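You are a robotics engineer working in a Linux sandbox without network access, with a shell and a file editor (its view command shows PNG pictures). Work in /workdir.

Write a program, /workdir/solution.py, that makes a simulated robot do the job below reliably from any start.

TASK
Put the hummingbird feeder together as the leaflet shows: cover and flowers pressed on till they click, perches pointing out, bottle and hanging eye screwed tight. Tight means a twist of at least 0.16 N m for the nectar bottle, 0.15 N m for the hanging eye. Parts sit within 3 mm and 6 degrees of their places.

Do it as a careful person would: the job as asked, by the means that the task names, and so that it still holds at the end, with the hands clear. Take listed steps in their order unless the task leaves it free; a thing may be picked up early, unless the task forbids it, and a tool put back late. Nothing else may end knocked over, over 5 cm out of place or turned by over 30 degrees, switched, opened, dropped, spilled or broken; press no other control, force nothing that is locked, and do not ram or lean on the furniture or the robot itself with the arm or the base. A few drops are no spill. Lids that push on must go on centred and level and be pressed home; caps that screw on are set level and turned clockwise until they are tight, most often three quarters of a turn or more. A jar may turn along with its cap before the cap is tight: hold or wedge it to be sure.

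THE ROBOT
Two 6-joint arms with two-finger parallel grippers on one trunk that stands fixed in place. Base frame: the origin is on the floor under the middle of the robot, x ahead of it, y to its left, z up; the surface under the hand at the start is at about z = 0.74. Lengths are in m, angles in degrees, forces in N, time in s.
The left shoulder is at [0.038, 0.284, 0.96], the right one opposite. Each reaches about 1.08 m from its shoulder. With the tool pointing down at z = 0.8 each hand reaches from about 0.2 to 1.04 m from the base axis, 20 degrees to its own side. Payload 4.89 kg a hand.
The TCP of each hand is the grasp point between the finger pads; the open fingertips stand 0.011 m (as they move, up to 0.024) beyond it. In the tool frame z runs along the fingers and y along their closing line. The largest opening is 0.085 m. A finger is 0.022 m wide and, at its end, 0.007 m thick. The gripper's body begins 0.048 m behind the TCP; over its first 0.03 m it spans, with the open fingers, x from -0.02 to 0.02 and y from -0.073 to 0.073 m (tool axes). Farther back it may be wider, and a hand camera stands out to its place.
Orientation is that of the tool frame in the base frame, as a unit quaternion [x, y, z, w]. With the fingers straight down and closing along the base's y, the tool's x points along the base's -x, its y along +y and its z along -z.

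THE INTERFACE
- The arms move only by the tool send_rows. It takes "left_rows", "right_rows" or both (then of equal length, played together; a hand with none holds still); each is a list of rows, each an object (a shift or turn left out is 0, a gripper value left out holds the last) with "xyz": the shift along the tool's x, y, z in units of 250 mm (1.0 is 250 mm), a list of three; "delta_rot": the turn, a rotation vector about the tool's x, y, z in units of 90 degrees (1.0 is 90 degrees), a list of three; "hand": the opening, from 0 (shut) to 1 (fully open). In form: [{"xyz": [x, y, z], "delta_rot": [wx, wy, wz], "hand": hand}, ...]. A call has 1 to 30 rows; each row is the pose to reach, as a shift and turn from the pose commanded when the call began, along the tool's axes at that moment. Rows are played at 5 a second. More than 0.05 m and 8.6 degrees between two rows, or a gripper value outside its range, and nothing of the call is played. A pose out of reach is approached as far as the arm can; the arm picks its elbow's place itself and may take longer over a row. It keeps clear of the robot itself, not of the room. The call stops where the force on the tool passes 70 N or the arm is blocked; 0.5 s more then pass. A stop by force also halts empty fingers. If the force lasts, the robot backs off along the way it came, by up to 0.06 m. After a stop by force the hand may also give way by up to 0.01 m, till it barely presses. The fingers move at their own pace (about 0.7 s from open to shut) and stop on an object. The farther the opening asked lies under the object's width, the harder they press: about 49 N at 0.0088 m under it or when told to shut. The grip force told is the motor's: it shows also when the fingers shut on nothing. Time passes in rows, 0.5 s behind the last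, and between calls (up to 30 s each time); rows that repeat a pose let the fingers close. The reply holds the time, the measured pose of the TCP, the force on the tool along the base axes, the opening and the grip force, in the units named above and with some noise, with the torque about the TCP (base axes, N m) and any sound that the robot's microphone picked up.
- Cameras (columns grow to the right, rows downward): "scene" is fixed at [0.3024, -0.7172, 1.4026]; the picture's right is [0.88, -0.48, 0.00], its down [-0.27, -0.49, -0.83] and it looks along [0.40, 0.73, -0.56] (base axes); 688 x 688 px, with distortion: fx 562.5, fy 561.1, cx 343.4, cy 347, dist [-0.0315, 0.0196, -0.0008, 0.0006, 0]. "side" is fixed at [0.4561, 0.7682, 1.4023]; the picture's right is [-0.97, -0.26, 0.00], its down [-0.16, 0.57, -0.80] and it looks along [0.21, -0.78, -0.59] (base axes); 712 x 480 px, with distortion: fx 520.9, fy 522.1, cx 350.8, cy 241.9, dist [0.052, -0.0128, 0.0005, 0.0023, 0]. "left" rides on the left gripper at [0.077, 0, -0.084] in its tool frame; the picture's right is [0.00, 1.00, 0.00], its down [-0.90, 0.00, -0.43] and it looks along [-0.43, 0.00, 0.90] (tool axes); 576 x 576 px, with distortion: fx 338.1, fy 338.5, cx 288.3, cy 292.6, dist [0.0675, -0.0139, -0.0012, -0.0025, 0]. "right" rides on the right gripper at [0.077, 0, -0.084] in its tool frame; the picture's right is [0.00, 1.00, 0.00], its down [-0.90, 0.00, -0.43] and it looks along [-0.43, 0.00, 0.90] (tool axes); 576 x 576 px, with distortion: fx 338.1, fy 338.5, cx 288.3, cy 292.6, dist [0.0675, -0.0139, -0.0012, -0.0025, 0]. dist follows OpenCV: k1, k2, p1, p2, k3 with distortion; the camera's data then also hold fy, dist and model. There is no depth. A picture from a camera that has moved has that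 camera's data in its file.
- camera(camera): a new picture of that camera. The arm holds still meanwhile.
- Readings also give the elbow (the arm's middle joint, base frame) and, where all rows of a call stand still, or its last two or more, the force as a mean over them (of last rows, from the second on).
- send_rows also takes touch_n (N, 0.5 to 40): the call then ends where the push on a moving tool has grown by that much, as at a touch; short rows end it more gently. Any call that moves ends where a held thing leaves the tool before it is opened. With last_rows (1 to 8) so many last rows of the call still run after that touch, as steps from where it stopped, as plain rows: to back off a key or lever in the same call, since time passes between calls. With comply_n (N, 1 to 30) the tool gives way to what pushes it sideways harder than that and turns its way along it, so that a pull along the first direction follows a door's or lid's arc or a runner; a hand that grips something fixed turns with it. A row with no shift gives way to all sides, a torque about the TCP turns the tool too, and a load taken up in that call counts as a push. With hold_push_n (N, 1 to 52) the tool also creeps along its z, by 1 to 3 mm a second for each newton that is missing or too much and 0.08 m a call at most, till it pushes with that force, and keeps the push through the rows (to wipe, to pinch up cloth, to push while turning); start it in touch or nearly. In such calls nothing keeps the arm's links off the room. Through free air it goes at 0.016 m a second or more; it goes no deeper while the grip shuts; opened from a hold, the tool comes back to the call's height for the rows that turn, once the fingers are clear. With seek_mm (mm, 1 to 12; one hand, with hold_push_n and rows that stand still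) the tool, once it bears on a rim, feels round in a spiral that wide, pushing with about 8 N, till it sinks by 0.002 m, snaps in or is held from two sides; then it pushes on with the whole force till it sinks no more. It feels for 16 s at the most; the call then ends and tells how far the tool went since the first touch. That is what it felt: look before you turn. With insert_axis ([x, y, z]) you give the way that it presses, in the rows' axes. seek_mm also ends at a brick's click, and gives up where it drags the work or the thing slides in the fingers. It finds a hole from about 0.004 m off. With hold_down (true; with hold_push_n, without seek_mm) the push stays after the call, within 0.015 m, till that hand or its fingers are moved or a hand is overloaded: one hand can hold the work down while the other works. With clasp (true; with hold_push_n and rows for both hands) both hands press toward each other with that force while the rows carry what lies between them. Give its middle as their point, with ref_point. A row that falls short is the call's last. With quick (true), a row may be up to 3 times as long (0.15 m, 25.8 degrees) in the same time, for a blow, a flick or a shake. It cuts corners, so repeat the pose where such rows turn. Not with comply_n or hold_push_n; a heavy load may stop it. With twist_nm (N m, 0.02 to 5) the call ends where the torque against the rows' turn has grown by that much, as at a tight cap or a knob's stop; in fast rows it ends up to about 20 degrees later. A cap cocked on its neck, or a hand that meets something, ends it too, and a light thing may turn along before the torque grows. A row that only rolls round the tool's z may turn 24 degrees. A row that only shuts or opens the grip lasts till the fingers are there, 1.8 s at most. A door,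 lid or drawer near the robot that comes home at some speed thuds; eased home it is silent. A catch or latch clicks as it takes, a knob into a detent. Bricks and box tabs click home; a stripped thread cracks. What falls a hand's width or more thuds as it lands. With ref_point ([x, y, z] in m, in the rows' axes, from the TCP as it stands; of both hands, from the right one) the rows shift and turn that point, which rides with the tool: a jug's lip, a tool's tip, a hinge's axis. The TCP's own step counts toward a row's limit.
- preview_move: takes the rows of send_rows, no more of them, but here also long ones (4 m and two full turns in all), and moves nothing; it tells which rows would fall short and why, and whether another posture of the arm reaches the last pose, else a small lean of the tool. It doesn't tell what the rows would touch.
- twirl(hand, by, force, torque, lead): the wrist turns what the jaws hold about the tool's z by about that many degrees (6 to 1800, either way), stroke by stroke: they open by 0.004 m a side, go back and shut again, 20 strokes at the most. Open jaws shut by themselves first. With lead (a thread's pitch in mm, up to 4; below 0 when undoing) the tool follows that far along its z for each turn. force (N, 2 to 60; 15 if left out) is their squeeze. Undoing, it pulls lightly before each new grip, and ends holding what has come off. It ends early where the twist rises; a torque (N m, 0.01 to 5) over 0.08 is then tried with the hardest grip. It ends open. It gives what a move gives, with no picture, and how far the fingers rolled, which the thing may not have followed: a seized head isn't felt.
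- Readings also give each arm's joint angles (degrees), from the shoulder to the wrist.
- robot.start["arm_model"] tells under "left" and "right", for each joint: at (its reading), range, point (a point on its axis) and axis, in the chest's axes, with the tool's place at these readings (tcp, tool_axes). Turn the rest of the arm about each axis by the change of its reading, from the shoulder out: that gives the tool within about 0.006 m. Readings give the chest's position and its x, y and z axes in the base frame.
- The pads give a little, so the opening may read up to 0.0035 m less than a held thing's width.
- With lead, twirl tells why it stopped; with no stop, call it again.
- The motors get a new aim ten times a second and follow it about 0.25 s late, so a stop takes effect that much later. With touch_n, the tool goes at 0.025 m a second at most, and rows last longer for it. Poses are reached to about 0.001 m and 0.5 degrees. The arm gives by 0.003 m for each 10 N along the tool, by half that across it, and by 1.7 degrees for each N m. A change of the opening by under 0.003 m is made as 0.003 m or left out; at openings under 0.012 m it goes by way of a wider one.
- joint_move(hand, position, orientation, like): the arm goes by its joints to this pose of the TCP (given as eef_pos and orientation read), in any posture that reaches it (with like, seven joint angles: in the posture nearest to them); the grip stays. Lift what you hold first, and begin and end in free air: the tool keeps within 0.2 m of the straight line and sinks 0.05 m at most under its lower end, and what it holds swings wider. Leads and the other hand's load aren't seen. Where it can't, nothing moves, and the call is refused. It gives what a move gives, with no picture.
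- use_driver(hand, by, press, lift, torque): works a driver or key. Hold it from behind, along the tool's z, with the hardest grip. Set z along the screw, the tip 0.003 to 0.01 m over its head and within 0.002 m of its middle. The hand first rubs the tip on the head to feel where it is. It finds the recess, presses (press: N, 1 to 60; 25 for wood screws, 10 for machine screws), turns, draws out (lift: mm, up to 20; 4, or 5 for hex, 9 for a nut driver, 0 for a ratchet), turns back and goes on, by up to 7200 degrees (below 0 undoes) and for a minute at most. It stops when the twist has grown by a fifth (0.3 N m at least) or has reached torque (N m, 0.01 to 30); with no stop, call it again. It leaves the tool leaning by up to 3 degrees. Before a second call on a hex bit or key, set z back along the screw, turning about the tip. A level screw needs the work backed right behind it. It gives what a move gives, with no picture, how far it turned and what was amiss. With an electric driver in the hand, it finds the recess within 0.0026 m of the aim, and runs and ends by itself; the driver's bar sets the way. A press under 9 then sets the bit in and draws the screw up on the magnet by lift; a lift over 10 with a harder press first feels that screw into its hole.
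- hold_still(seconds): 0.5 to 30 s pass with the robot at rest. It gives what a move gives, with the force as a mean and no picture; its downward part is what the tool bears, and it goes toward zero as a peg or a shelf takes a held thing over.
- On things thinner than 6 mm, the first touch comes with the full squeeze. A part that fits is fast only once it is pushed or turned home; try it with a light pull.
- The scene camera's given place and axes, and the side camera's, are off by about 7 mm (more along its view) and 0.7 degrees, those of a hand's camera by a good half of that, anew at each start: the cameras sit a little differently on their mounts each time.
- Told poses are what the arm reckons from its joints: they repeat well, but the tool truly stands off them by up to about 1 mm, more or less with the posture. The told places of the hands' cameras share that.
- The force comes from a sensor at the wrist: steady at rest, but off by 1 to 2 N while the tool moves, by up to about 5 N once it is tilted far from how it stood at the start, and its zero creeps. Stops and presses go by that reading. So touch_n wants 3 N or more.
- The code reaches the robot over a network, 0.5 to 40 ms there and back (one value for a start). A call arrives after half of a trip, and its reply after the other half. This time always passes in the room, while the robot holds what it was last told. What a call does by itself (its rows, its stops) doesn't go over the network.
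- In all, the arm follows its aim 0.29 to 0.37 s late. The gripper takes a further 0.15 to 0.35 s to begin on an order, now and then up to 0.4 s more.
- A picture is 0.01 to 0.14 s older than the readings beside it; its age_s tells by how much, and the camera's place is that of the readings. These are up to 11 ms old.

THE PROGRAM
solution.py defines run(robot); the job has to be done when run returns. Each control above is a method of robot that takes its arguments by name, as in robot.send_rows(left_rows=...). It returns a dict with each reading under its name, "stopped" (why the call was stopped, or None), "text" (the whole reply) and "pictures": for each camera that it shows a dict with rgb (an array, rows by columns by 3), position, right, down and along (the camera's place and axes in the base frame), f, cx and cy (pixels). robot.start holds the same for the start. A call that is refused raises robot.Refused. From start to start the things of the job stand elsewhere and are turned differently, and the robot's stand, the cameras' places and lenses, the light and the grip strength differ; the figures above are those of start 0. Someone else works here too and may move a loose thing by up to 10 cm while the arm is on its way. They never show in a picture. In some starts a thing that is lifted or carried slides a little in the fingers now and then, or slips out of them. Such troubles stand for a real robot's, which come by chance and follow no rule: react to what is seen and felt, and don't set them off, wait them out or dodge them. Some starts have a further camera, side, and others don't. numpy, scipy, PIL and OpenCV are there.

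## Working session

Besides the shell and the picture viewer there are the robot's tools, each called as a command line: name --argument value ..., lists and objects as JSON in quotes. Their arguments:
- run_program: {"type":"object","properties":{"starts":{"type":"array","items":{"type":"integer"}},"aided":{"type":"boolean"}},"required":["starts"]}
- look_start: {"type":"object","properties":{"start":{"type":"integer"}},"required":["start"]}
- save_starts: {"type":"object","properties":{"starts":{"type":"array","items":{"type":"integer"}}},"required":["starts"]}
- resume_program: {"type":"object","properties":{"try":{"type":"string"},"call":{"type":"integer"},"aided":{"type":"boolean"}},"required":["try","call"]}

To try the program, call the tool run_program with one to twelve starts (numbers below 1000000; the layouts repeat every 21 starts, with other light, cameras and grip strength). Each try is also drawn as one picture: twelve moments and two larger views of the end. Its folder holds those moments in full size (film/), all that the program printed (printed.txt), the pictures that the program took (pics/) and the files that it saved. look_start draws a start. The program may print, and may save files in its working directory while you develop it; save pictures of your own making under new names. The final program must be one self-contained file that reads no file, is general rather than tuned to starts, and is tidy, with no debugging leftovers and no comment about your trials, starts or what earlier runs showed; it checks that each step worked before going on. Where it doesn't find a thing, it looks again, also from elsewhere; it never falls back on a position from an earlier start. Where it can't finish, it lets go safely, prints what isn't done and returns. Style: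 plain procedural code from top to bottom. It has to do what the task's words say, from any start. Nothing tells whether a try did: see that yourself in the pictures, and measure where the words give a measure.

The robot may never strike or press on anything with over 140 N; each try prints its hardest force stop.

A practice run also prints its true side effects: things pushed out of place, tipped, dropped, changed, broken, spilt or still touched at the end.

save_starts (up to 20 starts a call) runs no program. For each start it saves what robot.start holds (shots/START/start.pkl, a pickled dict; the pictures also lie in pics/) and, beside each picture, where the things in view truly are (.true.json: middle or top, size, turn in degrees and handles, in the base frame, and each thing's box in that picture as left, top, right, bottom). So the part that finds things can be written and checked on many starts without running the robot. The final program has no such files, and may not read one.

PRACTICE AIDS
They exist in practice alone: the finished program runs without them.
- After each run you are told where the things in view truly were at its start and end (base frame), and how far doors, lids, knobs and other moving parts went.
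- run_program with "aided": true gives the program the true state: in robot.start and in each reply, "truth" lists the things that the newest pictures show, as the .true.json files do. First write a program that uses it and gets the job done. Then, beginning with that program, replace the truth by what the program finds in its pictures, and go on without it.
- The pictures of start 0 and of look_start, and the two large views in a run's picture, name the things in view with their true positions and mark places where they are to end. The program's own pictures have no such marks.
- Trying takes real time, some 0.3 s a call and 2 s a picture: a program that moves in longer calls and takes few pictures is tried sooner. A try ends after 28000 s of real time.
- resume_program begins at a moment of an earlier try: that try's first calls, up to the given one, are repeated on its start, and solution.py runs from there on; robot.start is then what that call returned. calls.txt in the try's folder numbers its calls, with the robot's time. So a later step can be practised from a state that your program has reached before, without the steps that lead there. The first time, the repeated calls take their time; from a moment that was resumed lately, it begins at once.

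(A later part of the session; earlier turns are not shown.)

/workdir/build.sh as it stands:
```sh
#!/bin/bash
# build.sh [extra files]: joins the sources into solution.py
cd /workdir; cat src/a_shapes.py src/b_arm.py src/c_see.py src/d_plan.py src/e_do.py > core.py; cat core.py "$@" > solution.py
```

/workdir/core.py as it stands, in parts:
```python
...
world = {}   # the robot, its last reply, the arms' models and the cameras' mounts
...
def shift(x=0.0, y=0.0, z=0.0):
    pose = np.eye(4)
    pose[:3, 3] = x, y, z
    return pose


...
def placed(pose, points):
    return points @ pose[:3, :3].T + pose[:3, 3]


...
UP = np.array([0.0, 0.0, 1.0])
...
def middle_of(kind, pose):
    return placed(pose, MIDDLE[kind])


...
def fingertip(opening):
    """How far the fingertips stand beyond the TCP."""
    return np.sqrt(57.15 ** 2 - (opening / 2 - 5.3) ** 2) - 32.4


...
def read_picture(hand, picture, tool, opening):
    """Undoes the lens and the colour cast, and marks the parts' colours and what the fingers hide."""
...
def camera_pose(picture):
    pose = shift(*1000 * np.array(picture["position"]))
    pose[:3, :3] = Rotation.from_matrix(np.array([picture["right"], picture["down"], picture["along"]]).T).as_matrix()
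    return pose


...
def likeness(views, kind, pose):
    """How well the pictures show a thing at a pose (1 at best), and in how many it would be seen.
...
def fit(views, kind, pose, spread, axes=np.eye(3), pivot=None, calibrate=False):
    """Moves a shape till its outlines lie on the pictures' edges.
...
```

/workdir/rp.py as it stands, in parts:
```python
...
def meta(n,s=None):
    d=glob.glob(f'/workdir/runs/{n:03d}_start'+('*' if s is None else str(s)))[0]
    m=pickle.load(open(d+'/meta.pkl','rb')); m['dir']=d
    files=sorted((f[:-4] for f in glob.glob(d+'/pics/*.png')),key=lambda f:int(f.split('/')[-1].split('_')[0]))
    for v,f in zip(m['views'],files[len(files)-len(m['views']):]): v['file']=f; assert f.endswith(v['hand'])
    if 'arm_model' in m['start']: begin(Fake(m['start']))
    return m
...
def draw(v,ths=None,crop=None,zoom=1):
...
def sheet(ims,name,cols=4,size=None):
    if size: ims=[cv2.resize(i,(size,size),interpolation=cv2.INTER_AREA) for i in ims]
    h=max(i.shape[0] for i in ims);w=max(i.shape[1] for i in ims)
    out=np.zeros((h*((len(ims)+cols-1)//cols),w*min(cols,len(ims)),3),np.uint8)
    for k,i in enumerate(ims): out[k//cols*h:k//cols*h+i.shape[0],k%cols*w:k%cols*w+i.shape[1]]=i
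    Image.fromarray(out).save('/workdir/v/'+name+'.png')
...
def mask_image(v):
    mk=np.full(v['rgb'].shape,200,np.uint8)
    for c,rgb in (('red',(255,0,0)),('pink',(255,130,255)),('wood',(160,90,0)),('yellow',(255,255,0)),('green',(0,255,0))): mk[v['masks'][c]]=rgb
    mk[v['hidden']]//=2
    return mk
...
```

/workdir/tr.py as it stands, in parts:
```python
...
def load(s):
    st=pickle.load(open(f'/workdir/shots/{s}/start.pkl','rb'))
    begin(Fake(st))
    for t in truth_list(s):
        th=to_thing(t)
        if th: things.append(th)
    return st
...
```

```bash
cd /workdir; ./build.sh; cat > r1.py <<'E'
from rp import *
np.set_printoptions(precision=1,suppress=True,linewidth=200)
m=meta(56,120)
ref=[v for v in m['views'] if v['n']==253][0]
world['mount error']=copy.deepcopy(ref['error']); world['kinds']=set(ref['kinds'])
def raw(name,opening=55.2):
    f='/workdir/runs/055_start120/pics/'+name
    p=json.load(open(f+'.json')); p['rgb']=np.array(Image.open(f+'.png').convert('RGB'))
    tool=camera_pose(p)@inv(world['mount'])
    v=read_picture(name.split('_')[1],p,tool,opening); v['n']=name; return v
nominal=[t for t in ref['things'] if t['kind']=='bottle'][0]['grip']
def measure(v,grip,slack=0.05,slide=4.0):
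    tool=v['tool']
    sideways = np.cross(tool[:3, 1], UP) / norm(np.cross(tool[:3, 1], UP))
    axes = np.c_[sideways, tool[:3, 1], np.cross(sideways, tool[:3, 1])]
    pivot = placed(tool, (fingertip(55.2) - 6) * UP)
    spread = (slack, 0.3 + slack, slide, 0.1 + slack, 1.5, 1 + slack)
    return inv(tool)@fit([v],'bottle',tool@grip,spread,axes,pivot)
if __name__=='__main__':
    print('nominal',nominal[:3,3],nominal[:3,2]*100)
    ims=[]; g=nominal
    for name in ('295_left','298_left','304_left','309_left','325_left'):
        v=raw(name)
        g=measure(v,g,1 if name=='295_left' else 0.05)
        print(name,g[:3,3],g[:3,2]*100,likeness([v],'bottle',v['tool']@g))
        for dz in (0,4,8,12):
            h=measure(v,shift(z=dz)@nominal,1); print('    ',dz,h[:3,3],h[:3,2]*100,np.round(likeness([v],'bottle',v['tool']@h),2).tolist())
        if len(ims)<6: ims+= [draw(v,[{'kind':'bottle','pose':v['tool']@g}],(140,230,440,530),2)[:500,50:550], cv2.resize(mask_image(v)[230:530,140:440],None,fx=2,fy=2)[:500,50:550]]
    sheet(ims[0::2]+ims[1::2],'a',3)
E
python r1.py
```

```text
nominal [ 1.2  2.2 90.9] [   0.3   -1.7 -100. ]
295_left [ 0.2 -2.2 92.5] [  0.5   4.3 -99.9] (np.float64(0.6126718110796534), np.float64(0.6964146540400403))
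     0 [ 0.2 -2.2 92.5] [  0.5   4.3 -99.9] [0.61, 0.7]
     4 [ 1.8 -0.8 92.9] [ -1.1   3.  -99.9] [0.58, 0.7]
     8 [ 7.9  3.1 94.3] [ -7.2  -0.2 -99.7] [0.48, 0.7]
     12 [  1.9   2.4 100.3] [  -0.4   -0.6 -100. ] [0.49, 0.74]
298_left [-0.  -3.2 94.1] [  0.7   3.8 -99.9] (np.float64(0.6882218401751), np.float64(0.694122840377818))
     0 [-0.9  0.3 94.8] [   0.9    0.7 -100. ] [0.7, 0.7]
     4 [-0.9  0.3 94.9] [   0.8    0.7 -100. ] [0.7, 0.7]
     8 [-0.9  0.3 94.9] [   0.8    0.7 -100. ] [0.7, 0.7]
     12 [-0.9  0.3 94.9] [   0.8    0.7 -100. ] [0.7, 0.7]
304_left [-0.1 -3.  94.1] [  0.8   3.6 -99.9] (np.float64(0.6889205672120381), np.float64(0.6942985942975943))
     0 [-0.9  0.3 94.8] [   0.9    0.7 -100. ] [0.7, 0.7]
     4 [-0.9  0.3 94.9] [   0.9    0.7 -100. ] [0.71, 0.7]
     8 [-0.9  0.3 94.9] [   0.8    0.7 -100. ] [0.71, 0.7]
     12 [-0.9  0.2 94.9] [   0.8    0.7 -100. ] [0.71, 0.7]
309_left [-0.1 -2.7 94.2] [  0.7   3.3 -99.9] (np.float64(0.7017075705341262), np.float64(0.6939816286766891))
     0 [-0.9  0.3 94.8] [   0.9    0.7 -100. ] [0.72, 0.7]
     4 [-0.9  0.2 94.9] [   0.9    0.7 -100. ] [0.72, 0.7]
     8 [-1.   0.2 94.9] [   0.9    0.7 -100. ] [0.72, 0.7]
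     12 [-1.   0.2 94.9] [   0.9    0.7 -100. ] [0.72, 0.7]
325_left [-0.  -2.5 94.2] [  0.7   3.1 -99.9] (np.float64(0.6990947969365136), np.float64(0.6961534738344434))
     0 [-0.9  0.3 94.8] [   0.9    0.6 -100. ] [0.7, 0.7]
     4 [-1.   0.3 94.9] [   0.9    0.6 -100. ] [0.7, 0.7]
     8 [-1.   0.3 94.9] [   0.9    0.6 -100. ] [0.7, 0.7]
     12 [-1.   0.3 94.9] [   0.9    0.7 -100. ] [0.7, 0.7]
```

View /workdir/v/a.png

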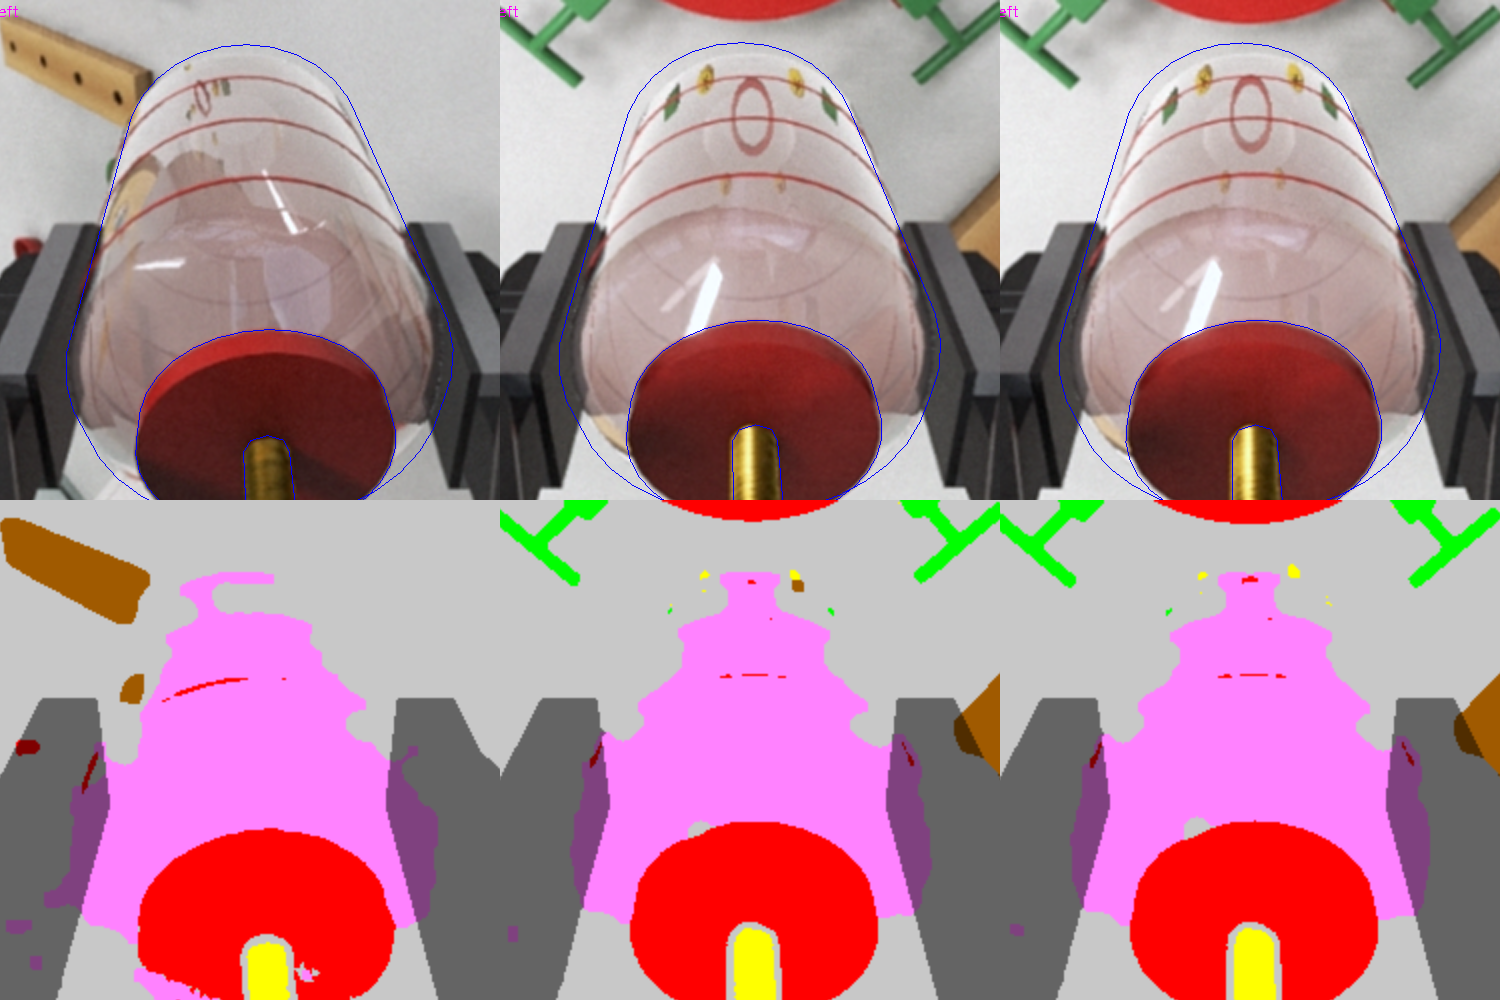

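```bash
cd /workdir; cat > r2.py <<'E'
from rp import *
np.set_printoptions(precision=1,suppress=True,linewidth=200)
for d in sorted(glob.glob('runs/0[345][06]_start*')):
    try: m=meta(int(d[5:8]),int(d.split('start')[1]))
    except Exception as e: continue
    out=[]
    for kind,name in (('bottle','nectar bottle'),('eye','hanging eye')):
        vs=[v for v in m['views'] if 'insert' in v['stack'] and any(t['kind']==kind and 'grip' in t for t in v['things'])]
        if not vs: continue
        v=vs[0]; t=[t for t in v['things'] if t['kind']==kind and 'grip' in t][0]
        tr=[x for x in v['truth'] if x['name']==name]
        if not tr: continue
        c=placed(inv(v['tool']),np.array(tr[0]['centre'])*1000)
        out.append(f"{kind} n{len(vs)} true mid {c[:2]} tilt {tr[0]['tilt']} est mid {middle_of(kind,t['grip'])[:2]} foot {t['grip'][:2,3]}")
    print(d[5:],' | '.join(out))
E
python r2.py
```

```text
030_start11 bottle n1 true mid [ 0.6 -1.8] tilt 0 est mid [ 1.6 -1.5] foot [ 2.1 -6. ] | eye n3 true mid [0.2 0.1] tilt 1 est mid [-0.1  0.1] foot [-0.3  0.2]
030_start12 bottle n1 true mid [-0.9  0.2] tilt 0 est mid [-0.5  0.7] foot [-0.8  0.7] | eye n2 true mid [-0.1 -0.1] tilt 4 est mid [-0.2  0.4] foot [-0.3  0.4]
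030_start14 bottle n1 true mid [ 1.7 -0.5] tilt 0 est mid [ 2.2 -0.3] foot [ 4.5 -1.3] | eye n2 true mid [1.4 0.4] tilt 1 est mid [0.2 0. ] foot [0.1 0.1]
030_start16 bottle n1 true mid [0.2 0.1] tilt 1 est mid [ 0.2 -0.2] foot [0.7 0.2] | eye n4 true mid [0.9 0.8] tilt 2 est mid [-0.4  0. ] foot [-0.4  0.1]
030_start17 bottle n1 true mid [ 1.4 -0. ] tilt 1 est mid [2.2 1.1] foot [3.5 3.3] | eye n2 true mid [-0.9 -0.2] tilt 1 est mid [-1.   0.1] foot [-1.1  0.2]
030_start18 bottle n4 true mid [-0.7 -0.2] tilt 1 est mid [-0.4 -0.2] foot [ 0.7 -1.1] | eye n2 true mid [0.5 0.2] tilt 0 est mid [-0.4 -0.7] foot [-0.6 -0.8]
030_start19 bottle n1 true mid [0.9 1. ] tilt 0 est mid [1.3 1.9] foot [1.1 7.9] | eye n2 true mid [1.8 0.2] tilt 0 est mid [0.5 0. ] foot [ 0.5 -0.1]
030_start20 bottle n1 true mid [0.6 0.2] tilt 1 est mid [1.  0.2] foot [1.3 0.2] | eye n2 true mid [0.5 0.6] tilt 1 est mid [0.5 0.4] foot [0.5 0.5]
030_start25 bottle n1 true mid [2.4 1.3] tilt 0 est mid [2.2 1. ] foot [4.1 6. ] | eye n3 true mid [-1.2 -1.1] tilt 2 est mid [-0.4 -0. ] foot [-0.5 -0. ]
030_start28 bottle n1 true mid [-1.3  0.2] tilt 1 est mid [-0.3  0.1] foot [-2.2  1.2] | eye n2 true mid [0.2 0.6] tilt 2 est mid [0.1 0.5] foot [0.1 0.5]
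030_start31 bottle n1 true mid [-1.   1.1] tilt 1 est mid [0.9 1.6] foot [0.4 5. ]
030_start34 bottle n1 true mid [-0.5  0.6] tilt 0 est mid [-0.1  1. ] foot [0.8 1.2] | eye n2 true mid [-0.3 -0.5] tilt 1 est mid [0.  0.8] foot [-0.2  1. ]
040_start39 bottle n1 true mid [-0.3 -0.4] tilt 1 est mid [0.3 0.9] foot [1.  1.2] | eye n2 true mid [0.  0.4] tilt 0 est mid [ 0.1 -0. ] foot [-0.1  0. ]
040_start41 bottle n1 true mid [ 3.4 -0.2] tilt 0 est mid [3.6 0.3] foot [6.9 0.6] | eye n3 true mid [-0.1 -0.3] tilt 1 est mid [-0.   0.4] foot [-0.   0.4]
040_start42 bottle n1 true mid [-0.5  0.5] tilt 0 est mid [0.4 0.6] foot [1.1 2.6] | eye n2 true mid [-1.3  0.4] tilt 2 est mid [-1.   0.5] foot [-1.1  0.5]
040_start43 bottle n1 true mid [ 2.  -0.2] tilt 0 est mid [ 1.4 -0. ] foot [ 2.6 -0.4] | eye n2 true mid [2.  0.2] tilt 1 est mid [-0.3  0.5] foot [-0.3  0.6]
040_start44 bottle n1 true mid [ 1.2 -0.2] tilt 0 est mid [ 1.2 -0.7] foot [ 2.2 -1.2] | eye n2 true mid [-0.9 -0. ] tilt 2 est mid [ 0.  -0.2] foot [ 0.  -0.2]
040_start45 bottle n1 true mid [0.5 0.1] tilt 1 est mid [1.4 0.5] foot [2.7 0.8] | eye n2 true mid [-0.5  1.1] tilt 2 est mid [0.2 0.2] foot [-0.   0.3]
040_start47 
040_start48 bottle n1 true mid [ 0.5 -0.4] tilt 0 est mid [ 0.8 -0.6] foot [ 1.2 -0.8] | eye n2 true mid [ 0.1 -0. ] tilt 2 est mid [-0.   0.5] foot [-0.1  0.4]
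040_start50 bottle n1 true mid [-0.4  1.5] tilt 1 est mid [1.2 0.6] foot [2.9 0.4] | eye n2 true mid [1.2 0.9] tilt 2 est mid [0.2 0.3] foot [0.1 0.4]
040_start51 bottle n1 true mid [-0.  -0.3] tilt 0 est mid [ 1.  -0.1] foot [2.  0.2] | eye n2 true mid [0.2 0. ] tilt 1 est mid [-0.1 -0.4] foot [-0.3 -0.5]
040_start52 bottle n1 true mid [0.3 1.2] tilt 1 est mid [1.2 0.9] foot [1.8 5.7] | eye n2 true mid [ 0.1 -0.6] tilt 0 est mid [-0.3 -0.3] foot [-0.4 -0.3]
040_start54 bottle n1 true mid [-0.1  2. ] tilt 0 est mid [1.1 1.2] foot [1.7 5.5] | eye n2 true mid [0.4 0.6] tilt 0 est mid [ 0.1 -0.1] foot [ 0.1 -0.1]
056_start120 bottle n1 true mid [1.  1.9] tilt 0 est mid [1.4 1.1] foot [1.2 2.2] | eye n2 true mid [1.6 1.2] tilt 2 est mid [-0.2  0.7] foot [-0.2  1. ]
```

```bash
cd /workdir && ls && wc -l src/*.py && cmp final_a.py solution.py && echo same
```

```text
all.txt
build.sh
c1.py
c2.py
cl.py
core.py
dbg.py
e1.py
e10.py
e11.py
e12.py
e13.py
e14.py
e15.py
e16.py
e17.py
e18.py
e2.py
e3.py
e4.py
e5.py
e6.py
e7.py
e8.py
e9.py
ed.py
f1.py
final_a.py
k1.py
k2.py
lg.sh
lib0.py
m1.py
m2.py
m3.py
m4.py
mont.py
o1.txt
o2.txt
p1.py
p2.py
p3.py
pics
q.py
q2.py
r1.py
r2.py
rows31.py
rp.py
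rp2.py
runs
shots
show.py
solution.py
src
src_bak1
src_bak2
src_bak3
src_bak4
src_bak5
start0
t.py
t1.py
t5.py
tr.py
v
v1.py
v2.py
v3.py
v4.py
vis0.py
x1.py
x2.py
x3.py
x4.py
x5.py
x6.py
x7.py
x8.py
x9.py
  231 src/a_shapes.py
  168 src/b_arm.py
  391 src/c_see.py
  255 src/d_plan.py
  498 src/e_do.py
 1543 total
same
```

```bash
cd /workdir && cat src/e_do.py
```

```text
# ---------------------------------------------------------------- picking and placing

def take(hand, thing, width):
    """Shuts the fingers on a thing, gently on the thin moat, and tells whether they hold it."""
    opening = set_fingers(hand, width - 5 if thing["kind"] == "moat" else 0)
    if not max(width - 4, 0.8) < opening < width + 3.5:
        return False
    thing["grip"], thing["width"] = inv(tool_of(hand)) @ thing["pose"], opening
    held[hand], world["slipped"] = thing, False
    return True


def release(hand, play=8):
    set_fingers(hand, held[hand]["width"] + play)
    del held.pop(hand)["grip"]


def still_held(hand):
    """Whether the hand holds its part. One that has slipped out is looked for."""
    if hand in held and (world["slipped"] or opening_of(hand) < max(held[hand]["width"] - 3.5, 0.8)):
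        thing = held.pop(hand)
        move(hand, shift(z=shortfall(hand, tool_of(hand))) @ tool_of(hand))
        look_again(thing)
    return hand in held


def measure_grip(hand, views, slack=0.05, slide=4.0):
    """Measures how a part sits in the fingers. It may be off by slack, and have slid and swung between the pads."""
    thing, tool = held[hand], tool_of(hand)
    sideways = np.cross(tool[:3, 1], UP) / norm(np.cross(tool[:3, 1], UP))
    axes = np.c_[sideways, tool[:3, 1], np.cross(sideways, tool[:3, 1])]
    pivot = placed(tool, (fingertip(thing["width"]) - 6) * UP)
    spread = (slack, 0.3 + slack, slide, 0.1 + slack, 1.5, 1 + slack)
    pose = fit(apart_from_others(views, thing), thing["kind"], thing["pose"], spread, axes, pivot)
    thing["pose"], thing["grip"] = pose, inv(tool) @ pose


def close_in(plan, goals):
    """Brings the open hand over the thing of a plan and looks again. Gives the plan for how it lies now, or None."""
    for _ in range(4):
        hand, thing, pinch, opening = plan
        aimed = thing["pose"] @ pinch["pose"]
        if not travel(hand, backed(aimed, 68), opening):
            return None
        views = [look(hand)]
        if not follow(thing, views):
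            return None
        take_stock(views)
        plan = plan_pick([thing], [hand], goals, aimed)
        if plan is None:
            return None
        tool = thing["pose"] @ plan[2]["pose"]
        if norm(tool[:3, 3] - aimed[:3, 3]) < 20 and norm(turn_of(inv(aimed) @ tool)) < 25:
            return plan
    return None


def grasp(hand, thing, pinch, opening):
    """Lowers the open fingers round a thing, takes it and lifts it. If that fails, looks for it again and tells so."""
    tool = thing["pose"] @ pinch["pose"]
    send(hand, between(tool_of(hand), backed(tool, 62)) + [backed(tool, z) for z in (45, 32, 32)], opening)
    move(hand, tool, step=4.0, touch_n=8)
    if norm(tool_of(hand)[:3, 3] - tool[:3, 3]) > 3 or not take(hand, thing, pinch["width"]):
        set_fingers(hand, opening)
        move(hand, backed(tool, 68))
        look_again(thing)
        return False
    thing["lay"] = -thing["pose"][2, :3]
    move(hand, shift(z=25) @ tool, step=10.0)
    return True


def pick(kind, goals, count=1):
    """Picks up a loose part so that it can be put at one of the goals. Gives the hand that holds it, or None.

    A part that lies too far off or too awkwardly for that is carried to a free spot instead.
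    """
    for thing in find(kind, count):
        if kind in ("flower", "perch") and thing["pose"][2, 2] < 0.999 and not thing["studied"]:
            look_again(thing)
    choice = find(kind)
    plan = plan_pick(choice, HANDS, goals)
    if plan is None:
        goals, world["in vain"] = [], []
        plan = plan_pick(choice, HANDS, goals)
    if plan is None:
        for thing in choice:
            look_again(thing)
        return None
    aimed = plan[1]["pose"] @ plan[2]["pose"]
    plan = close_in(plan, goals)
    if plan is None or not grasp(*plan):
        world["in vain"].append(aimed)
        return None
    hand, _, pinch, _ = plan
    if not goals:
        put_down(hand)
    if not still_held(hand):
        return None
    return hand_over(hand) if pinch["low"] else hand


def hand_over(giver):
    """Passes a part to the other hand, which takes it by its top. Gives that hand, or None."""
    taker, thing = OTHER[giver], held[giver]
    for _ in range(3):
        meeting = plan_meeting(giver, thing, inv(thing["grip"]), thing["width"])
        if meeting is None:
            break
        pinch, pose = meeting
        opening = pinch["width"] + 18
        travel(giver, pose @ inv(thing["grip"]))
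        if not still_held(giver):
            return None
        travel(taker, thing["pose"] @ pinch["pose"] @ shift(z=-100), opening, alone=False)
        move(taker, thing["pose"] @ pinch["pose"] @ shift(z=-60))
        measure_grip(giver, [look(taker), look(giver)], 2)
        tool = thing["pose"] @ pinch["pose"]
        move(taker, tool @ shift(z=-45))
        arrived = move(taker, tool, step=5.0, touch_n=8)
        if arrived and opening_of(giver) > thing["width"] - 3.5:
            del held[giver]
            grip, width = thing["grip"], thing["width"]
            if take(taker, thing, pinch["width"]):
                set_fingers(giver, width + 12)
                move(giver, tool_of(giver) @ shift(z=-80), step=20.0)
                if not still_held(taker):
                    return None
                measure_grip(taker, [look(taker)], 1)
                return taker
            held[giver], thing["grip"] = thing, grip
            set_fingers(taker, opening)
        move(taker, tool @ shift(z=-80))
        if not still_held(giver):
            return None
    put_down(giver)
    return None


def lower(hand, goal, step, past=4.0):
    """Lowers the held part till it touches or is so far past the goal. Gives its height over the goal."""
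    thing = held[hand]
    way = goal[:3, 3] - thing["pose"][:3, 3]
    end = shift(*way) @ tool_of(hand)
    send(hand, [shift(z=z) @ end for z in np.arange(-way[2] - 2, -past, -step)], touch_n=4)
    return thing["pose"][2, 3] - goal[2, 3]


def leave(hand):
    """Lets go and lifts the open hand off."""
    release(hand)
    move(hand, shift(z=45) @ tool_of(hand), step=15.0)


def put_down(hand, goals=None):
    """Sets the held part down at one of the goals, or on a free spot, as it lay before or upright."""
    thing = held[hand]
    if goals is None:
        spot = free_spot(thing, 110)
        goals = [lying(thing["kind"], down, yaw, spot, TABLE) for down in (thing["lay"], -UP) for yaw in ALL_ROUND]
    k = plan_place(hand, thing, thing["grip"], thing["width"], goals)[1]
    goal = goals[k or 0]
    if not travel(hand, shift(z=15) @ goal @ inv(thing["grip"])):
        goal = shift(z=TABLE - placed(thing["pose"], SKIN[thing["kind"]])[:, 2].min()) @ thing["pose"]
    if still_held(hand):
        lower(hand, goal, 2.0)
        leave(hand)
        thing["pose"], thing["studied"] = goal, False


def foundation():
    """The basin, with its cover once that is on."""
    return find("base" if "base" in world["kinds"] else "basin")[-1]


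def open_seats(kind):
    """The seats that are still empty, with every turn that the part may have in them."""
    seats = [seat for seat in SEATS[kind]
             if all(norm(seat[:3, 3] - thing["seat"][:3, 3]) > 5 for thing in mounted(kind))]
    yaws = {"perch": [0], "cover": [0, 90, 180, 270]}.get(kind, ALL_ROUND)
    return [seat @ turn(z=yaw) for seat in seats for yaw in yaws]


def insert(hand):
    """Lowers the held part into its seat, aiming a little aside if it meets the rim. Gives the seat, or None.

    The camera sees the eye only edge-on and can't tell how far it hangs out of the fingers. That is
    felt first, on the top of the stud and well beside the hole.
    """
    thing = held[hand]
    kind = thing["kind"]
    rim, free = ENTRY[kind]
    seats, slide = open_seats(kind), 4.0
    pace = 2.0 if kind in ("cover", "bottle") else 1.2
    beside = [(0, 3.7)] if kind == "eye" else []
    nudges = beside + [(0, 0), (0, 0), (1, 0), (-1, 0), (0, 1), (0, -1),
                       (2, 0), (-2, 0), (1, 1), (-1, -1), (1, -1), (-1, 1)]
    for _ in range(len(nudges)):
        base = foundation()
        k = plan_place(hand, thing, thing["grip"], thing["width"], [base["pose"] @ seat for seat in seats])[1]
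        if k is None:
            return None
        seat, tool = seats[k], base["pose"] @ seats[k] @ inv(thing["grip"])
        distance, spot = 170 + 0.9 * seat[2, 3], (0, -0.25 if kind in ("flower", "perch") else -0.45)
        views = look_at(hand, base["pose"][:3, 3] + 30 * UP, distance, 0, spot, [shift(*-tool[:3, 3]) @ tool])
        if not still_held(hand) or not views:
            return None
        measure_grip(hand, views, slide=slide)
        if not follow(base, views):
            world["in vain"].append(tool)
            if not still_held(hand) or not loose(base["kind"]):
                return None
            continue
        nudge = nudges.pop(0)
        goal = shift(*pace * (nudge[0] * np.cross(tool[:3, 1], UP) + nudge[1] * tool[:3, 1])) @ base["pose"] @ seat
        if travel(hand, shift(z=rim + 9) @ goal @ inv(thing["grip"])):
            # The thin moat isn't pushed onto its seat: it slides down the last bit by itself.
            height = lower(hand, goal, 1.2, -1.5 if kind == "moat" else 4.0)
            if nudge in beside or beside and height > rim + 1:
                thing["grip"] = inv(tool_of(hand)) @ shift(z=np.clip(rim - height, -9, 6)) @ thing["pose"]
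                slide = 0.05
            elif height < rim - 0.55 * (rim - free):
                return seat if still_held(hand) else None
        move(hand, shift(z=20) @ tool_of(hand), step=10.0)
        if not still_held(hand):
            return None
    return None


# ---------------------------------------------------------------- pressing and screwing

def press(hand, tool, opening):
    """Presses with the fingertips till there is a click or the push is firm. Tells whether they got to the pose."""
    if not travel(hand, shift(z=22) @ tool, opening):
        return False
    rest = load_on(hand)
    send(hand, [shift(z=z) @ tool for z in np.arange(20, -4, -2.0)], touch_n=5)
    depth = 0.0
    while not world["clicked"] and (load_on(hand) - rest)[0] < 50 and tool_of(hand)[2, 3] > tool[2, 3] - 3:
        depth += 4
        if not send(hand, [shift(z=-4) @ tool_of(hand)] * 2) or depth > 34:
            break
    home = abs(tool_of(hand)[2, 3] - tool[2, 3]) < 3 and (world["clicked"] or (load_on(hand) - rest)[0] > 48)
    move(hand, shift(z=depth / 2 + 40) @ tool_of(hand), step=15.0)
    return home


def press_home(nearest, kind, pose):
    """Presses the cover or a flower on, with the nearest hand that reaches. Tells whether it is home."""
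    opening, height = (46, 12) if kind == "cover" else (0, 22.3)
    tools = [pose @ shift(z=height + fingertip(opening)) @ turn(z=yaw) @ DOWN for yaw in ALL_ROUND]
    tools.sort(key=lambda tool: norm(turn_of(inv(tool_of(nearest)) @ tool)))
    for hand, tool in product((nearest, OTHER[nearest]), tools):
        if all(arm_angles(hand, shift(z=z) @ tool) is not None for z in (0, 40)):
            return press(hand, tool, opening)
    return False


def press_again():
    """Where a catch didn't click or has popped open, presses round the cover and on the flowers till it clicks."""
    world["clicked"] = False
    spots = [turn(z=yaw) @ shift(45, 0, 31) for yaw in (45, 225, 135, 315)]
    spots += [seat @ shift(z=22.3) for seat in SEATS["flower"]]
    for spot in spots:
        base = foundation()
        if not world["clicked"] and follow(base, look_at("left", base["pose"][:3, 3] + 30 * UP, 280, 0, (0, 0))):
            tools = [base["pose"] @ spot @ turn(y=lean) @ turn(z=yaw) @ DOWN @ shift(z=-fingertip(0) - 4)
                     for yaw in (90, 270) for lean in (35, 45)]
            clouds = [points[points[:, 2] > TABLE + spot[2, 3] + 2] for points in obstacles(None)]
            options = [(posture(hand, tool) + strain(hand, tool, shift(z=45) @ tool, 0, 0, clouds), hand, tool)
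                       for hand, tool in product(HANDS, tools)]
            cost, hand, tool = min(options, key=lambda option: option[0])
            if cost < np.inf:
                press(hand, tool, 0)
    world["unlatched"] = not world["clicked"]


def bear_down(hand, force, rest):
    """Sets the downward push, and takes off any push to the side, which would pry at the cover.

    The arm is the spring; as it is wound up, it strains outward.
    """
    for _ in range(4):
        excess = np.array(world["reply"][hand + "_contact_force"]) - (rest[0] + force) * UP
        if norm(excess) > 3:
            step = excess / (5, 5, 2.3) + 0.07 * excess[2] * outward(hand, tool_of(hand)[:3, 3])
            send(hand, [shift(*step) @ tool_of(hand)] * 2)


def screw_by(hand, angle, **options):
    """Turns the tool clockwise about the upright."""
    tool = tool_of(hand)
    turns = list(np.linspace(0, angle, int(np.ceil(abs(angle) / 8)) + 1)[1:]) + [angle]
    return send(hand, [about(tool[:3, 3], turn(z=-a)) @ tool for a in turns], **options)


def tighten(hand, rest):
    """Turns on in small steps, under a growing push, till the twist is enough. Gives the twist that was reached."""
    force, twist = 30, 0.0
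    for _ in range(32):
        if twist < TIGHT and force < 48 and roll_of(hand) < 165:
            bear_down(hand, force, rest)
            screw_by(hand, 2.5)
            twist = max(twist, (load_on(hand) - rest)[1])
            force += twist > 0.1
    return twist


def regrip(hand):
    """Lets go of the part that is being screwed on, rolls the wrist back and takes it again from straight above.

    Tells whether it was still there. If not, it is looked for.
    """
    thing = held[hand]
    kind = thing["kind"]
    (width, height), (stroke, clear, _) = PINCHES[kind][0][:2], THREADS[kind]
    release(hand, clear - thing["width"])
    foot = np.r_[thing["pose"][:2, 3], TABLE + SEATS[kind][0][2, 3] + ENTRY[kind][1]]
    thing["pose"] = shift(*foot) @ turn_onto(thing["pose"][:3, 2], UP) @ shift(*-thing["pose"][:3, 3]) @ thing["pose"]
    tool = tool_of(hand)
    level = shift(*foot + (height + fingertip(width)) * UP) @ turn_onto(tool[:3, 2], -UP) @ shift(*-tool[:3, 3]) @ tool
    send(hand, between(tool, level) + [level @ turn(z=-a) for a in np.r_[np.linspace(0, stroke, 11), stroke]])
    if take(hand, thing, width):
        return True
    set_fingers(hand, clear)
    move(hand, shift(z=70) @ tool_of(hand))
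    look_again(thing)
    return False


def screw_tight(hand):
    """Screws the held part on, stroke by stroke, and tells whether it is tight.

    The push keeps the feeder from turning along, and the tool gives way to the sides so as not to rock it.
    A part that binds at once sits askew: it is turned back out.
    """
    kind, turned = held[hand]["kind"], 0.0
    while turned < THREADS[kind][2]:
        rest, roll = load_on(hand), roll_of(hand)
        angle = np.clip(125 - roll, 8, 230)
        bear_down(hand, 20, rest)
        ran_free = screw_by(hand, angle, hold_push_n=20, comply_n=1, twist_nm=0.08)
        binds = not ran_free or (load_on(hand) - rest)[1] > 0.1 or roll_of(hand) < roll + angle - 8
        twist = tighten(hand, rest) if binds else 0.0
        stroke = roll_of(hand) - roll
        turned += stroke
        bear_down(hand, 0, rest)
        if twist > 0.2 and turned < 120:
            screw_by(hand, -turned - 10, hold_push_n=2, comply_n=1)
            break
        if twist > 0.2:
            print(f"The {kind} is tight, with {twist:.2f} N m after {turned / 360:.1f} turns.")
            return True
        if stroke < 4 or roll_of(hand) > 60 and not regrip(hand):
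            break
    return False


# ---------------------------------------------------------------- the steps

def seat_likeness(views, thing):
    return likeness(views, thing["kind"], fit(views, thing["kind"], thing["pose"], (1, 1, 0.5, 3, 3, 20)))


def inspect(hand):
    """Looks at the feeder from as many sides as it takes to see all that was pushed on. What is gone is looked for."""
    views, doubtful = [], mounted("flower") + mounted("perch") + mounted("moat")
    distance, spot = (280, (0, 0)) if mounted("bottle") else (220, (0, -0.23))
    for yaw in (0, 140, -140, 70, -70):
        base = foundation()
        views += look_at(hand, base["pose"][:3, 3] + 30 * UP, distance, yaw, spot)
        if not follow(base, views):
            views = []
        doubtful = [thing for thing in doubtful if seat_likeness(views[-1:], thing)[0] < 0.5]
        if not doubtful:
            return
    for thing in doubtful:
        if seat_likeness(views, thing)[1] > 0.8:
            forget(thing)
    look_round(foundation()["pose"][:3, 3])


def site_basin():
    """Stands the basin where both arms reach it and the perches will have room."""
    for _ in range(6):
        basin = foundation()
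        spot = free_spot(basin, 150)
        if norm(spot - basin["pose"][:2, 3]) < 25:
            return
        goals = [shift(*spot, TABLE) @ turn(z=yaw) for yaw in ALL_ROUND]
        hand = pick("basin", goals)
        if hand:
            put_down(hand, goals)
            views = look_at(hand, np.r_[spot, TABLE], 260)
            take_stock(views)
    raise RuntimeError("the basin can't be stood where there is room")


def turn_basin_frame():
    """The basin is round: its frame is turned so that the perches will point where there is most room."""
    basin = foundation()
    others = cKDTree(np.vstack(obstacles(basin))[:, :2])
    bars = np.vstack([placed(seat, SKIN["perch"]) for seat in SEATS["perch"]])
    basin["pose"] = max((shift(*basin["pose"][:3, 3]) @ turn(z=yaw) for yaw in range(0, 90, 10)),
                        key=lambda pose: others.query(placed(pose, bars)[:, :2])[0].min())


def join_cover(hand, cover):
    """From now on the basin and its cover are one thing, the base, provided that a picture shows them so."""
    base, kinds = foundation(), world["kinds"]
    base["kind"], base["pose"] = "base", cover["pose"] @ inv(SEATS["cover"][0])
    world["kinds"] = kinds - {"basin", "cover"} | {"base"}
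    if not follow(base, look_at(hand, base["pose"][:3, 3], 220)) and not loose("base"):
        world["kinds"] = kinds


def mount(kind):
    """One go at fetching a part and fixing it in its seat."""
    if kind == "cover":
        site_basin()
        turn_basin_frame()
    goals = [foundation()["pose"] @ seat for seat in open_seats(kind)]
    hand = pick(kind, goals, missing().count(kind))
    if hand is None:
        return
    thing, world["clicked"] = held[hand], False
    seat = insert(hand)
    if seat is None or kind in THREADS and not screw_tight(hand):
        if hand in held:
            put_down(hand)
            look_again(thing)
        return
    leave(hand)
    world["in vain"] = []
    thing["seat"] = seat @ SAG if kind == "perch" else seat
    thing["pose"] = foundation()["pose"] @ thing["seat"]
    if kind in ("cover", "flower"):
        if not any(press_home(hand, kind, thing["pose"]) for _ in range(2)):
            look_again(thing)
            return
        world["unlatched"] |= not world["clicked"]
    if kind == "cover":
        forget(thing)
        join_cover(hand, thing)
    else:
        inspect(hand)


def begin(robot):
    things.clear()
    held.clear()
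    chest = shift(*1000 * np.array(robot.start["chest position"]))
    chest[:3, :3] = np.array(robot.start["chest axes"]).T
    world.update({"robot": robot, "reply": robot.start, "chest": chest, "arms": {}, "in vain": [],
                  "clicked": False, "unlatched": False, "slipped": False,
                  "kinds": set(SHAPES) - {"base"}, "mount error": {hand: np.eye(4) for hand in HANDS}})
    world["mount"] = inv(tool_of("left")) @ camera_pose(robot.start["pictures"]["left"])
    for hand in HANDS:
        model = robot.start["arm_model"][hand]
        arm = {name: np.delete(np.array(model[name], float), 2, axis=0) for name in ("at", "range", "point", "axis")}
        arm["point"] *= 1000
        arm["axis"] /= norm(arm["axis"], axis=1, keepdims=True)
        arm["tool"] = shift(*1000 * np.array(model["tcp"]))
        arm["tool"][:3, :3] = np.array(model["tool_axes"]).T
        world["arms"][hand] = arm


def run(robot):
    begin(robot)
    try:
        views = survey()
        for hand in reversed(HANDS):
            take_stock([view for view in views if view["hand"] == hand], ["red"])
            calibrate(hand)
            things.clear()
        take_stock(views)
        for kind in SEATS:
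            find(kind, len(SEATS[kind]))
        site_basin()
        for hand in HANDS:
            calibrate(hand)
        for _ in range(40):
            if missing():
                mount(missing()[0])
                if world["unlatched"] and "base" in world["kinds"]:
                    press_again()
    except (RuntimeError, robot.Refused) as trouble:
        print(f"Stopped: {trouble}.")
        for hand in list(held):
            put_down(hand)
    if missing():
        print(f"Not mounted: {', '.join(missing())}.")
    if world["unlatched"]:
        print("The cover or a flower isn't clicked on.")
    if not missing() and not world["unlatched"]:
        print("The feeder is put together.")
    for hand in HANDS:
        park(hand)
```

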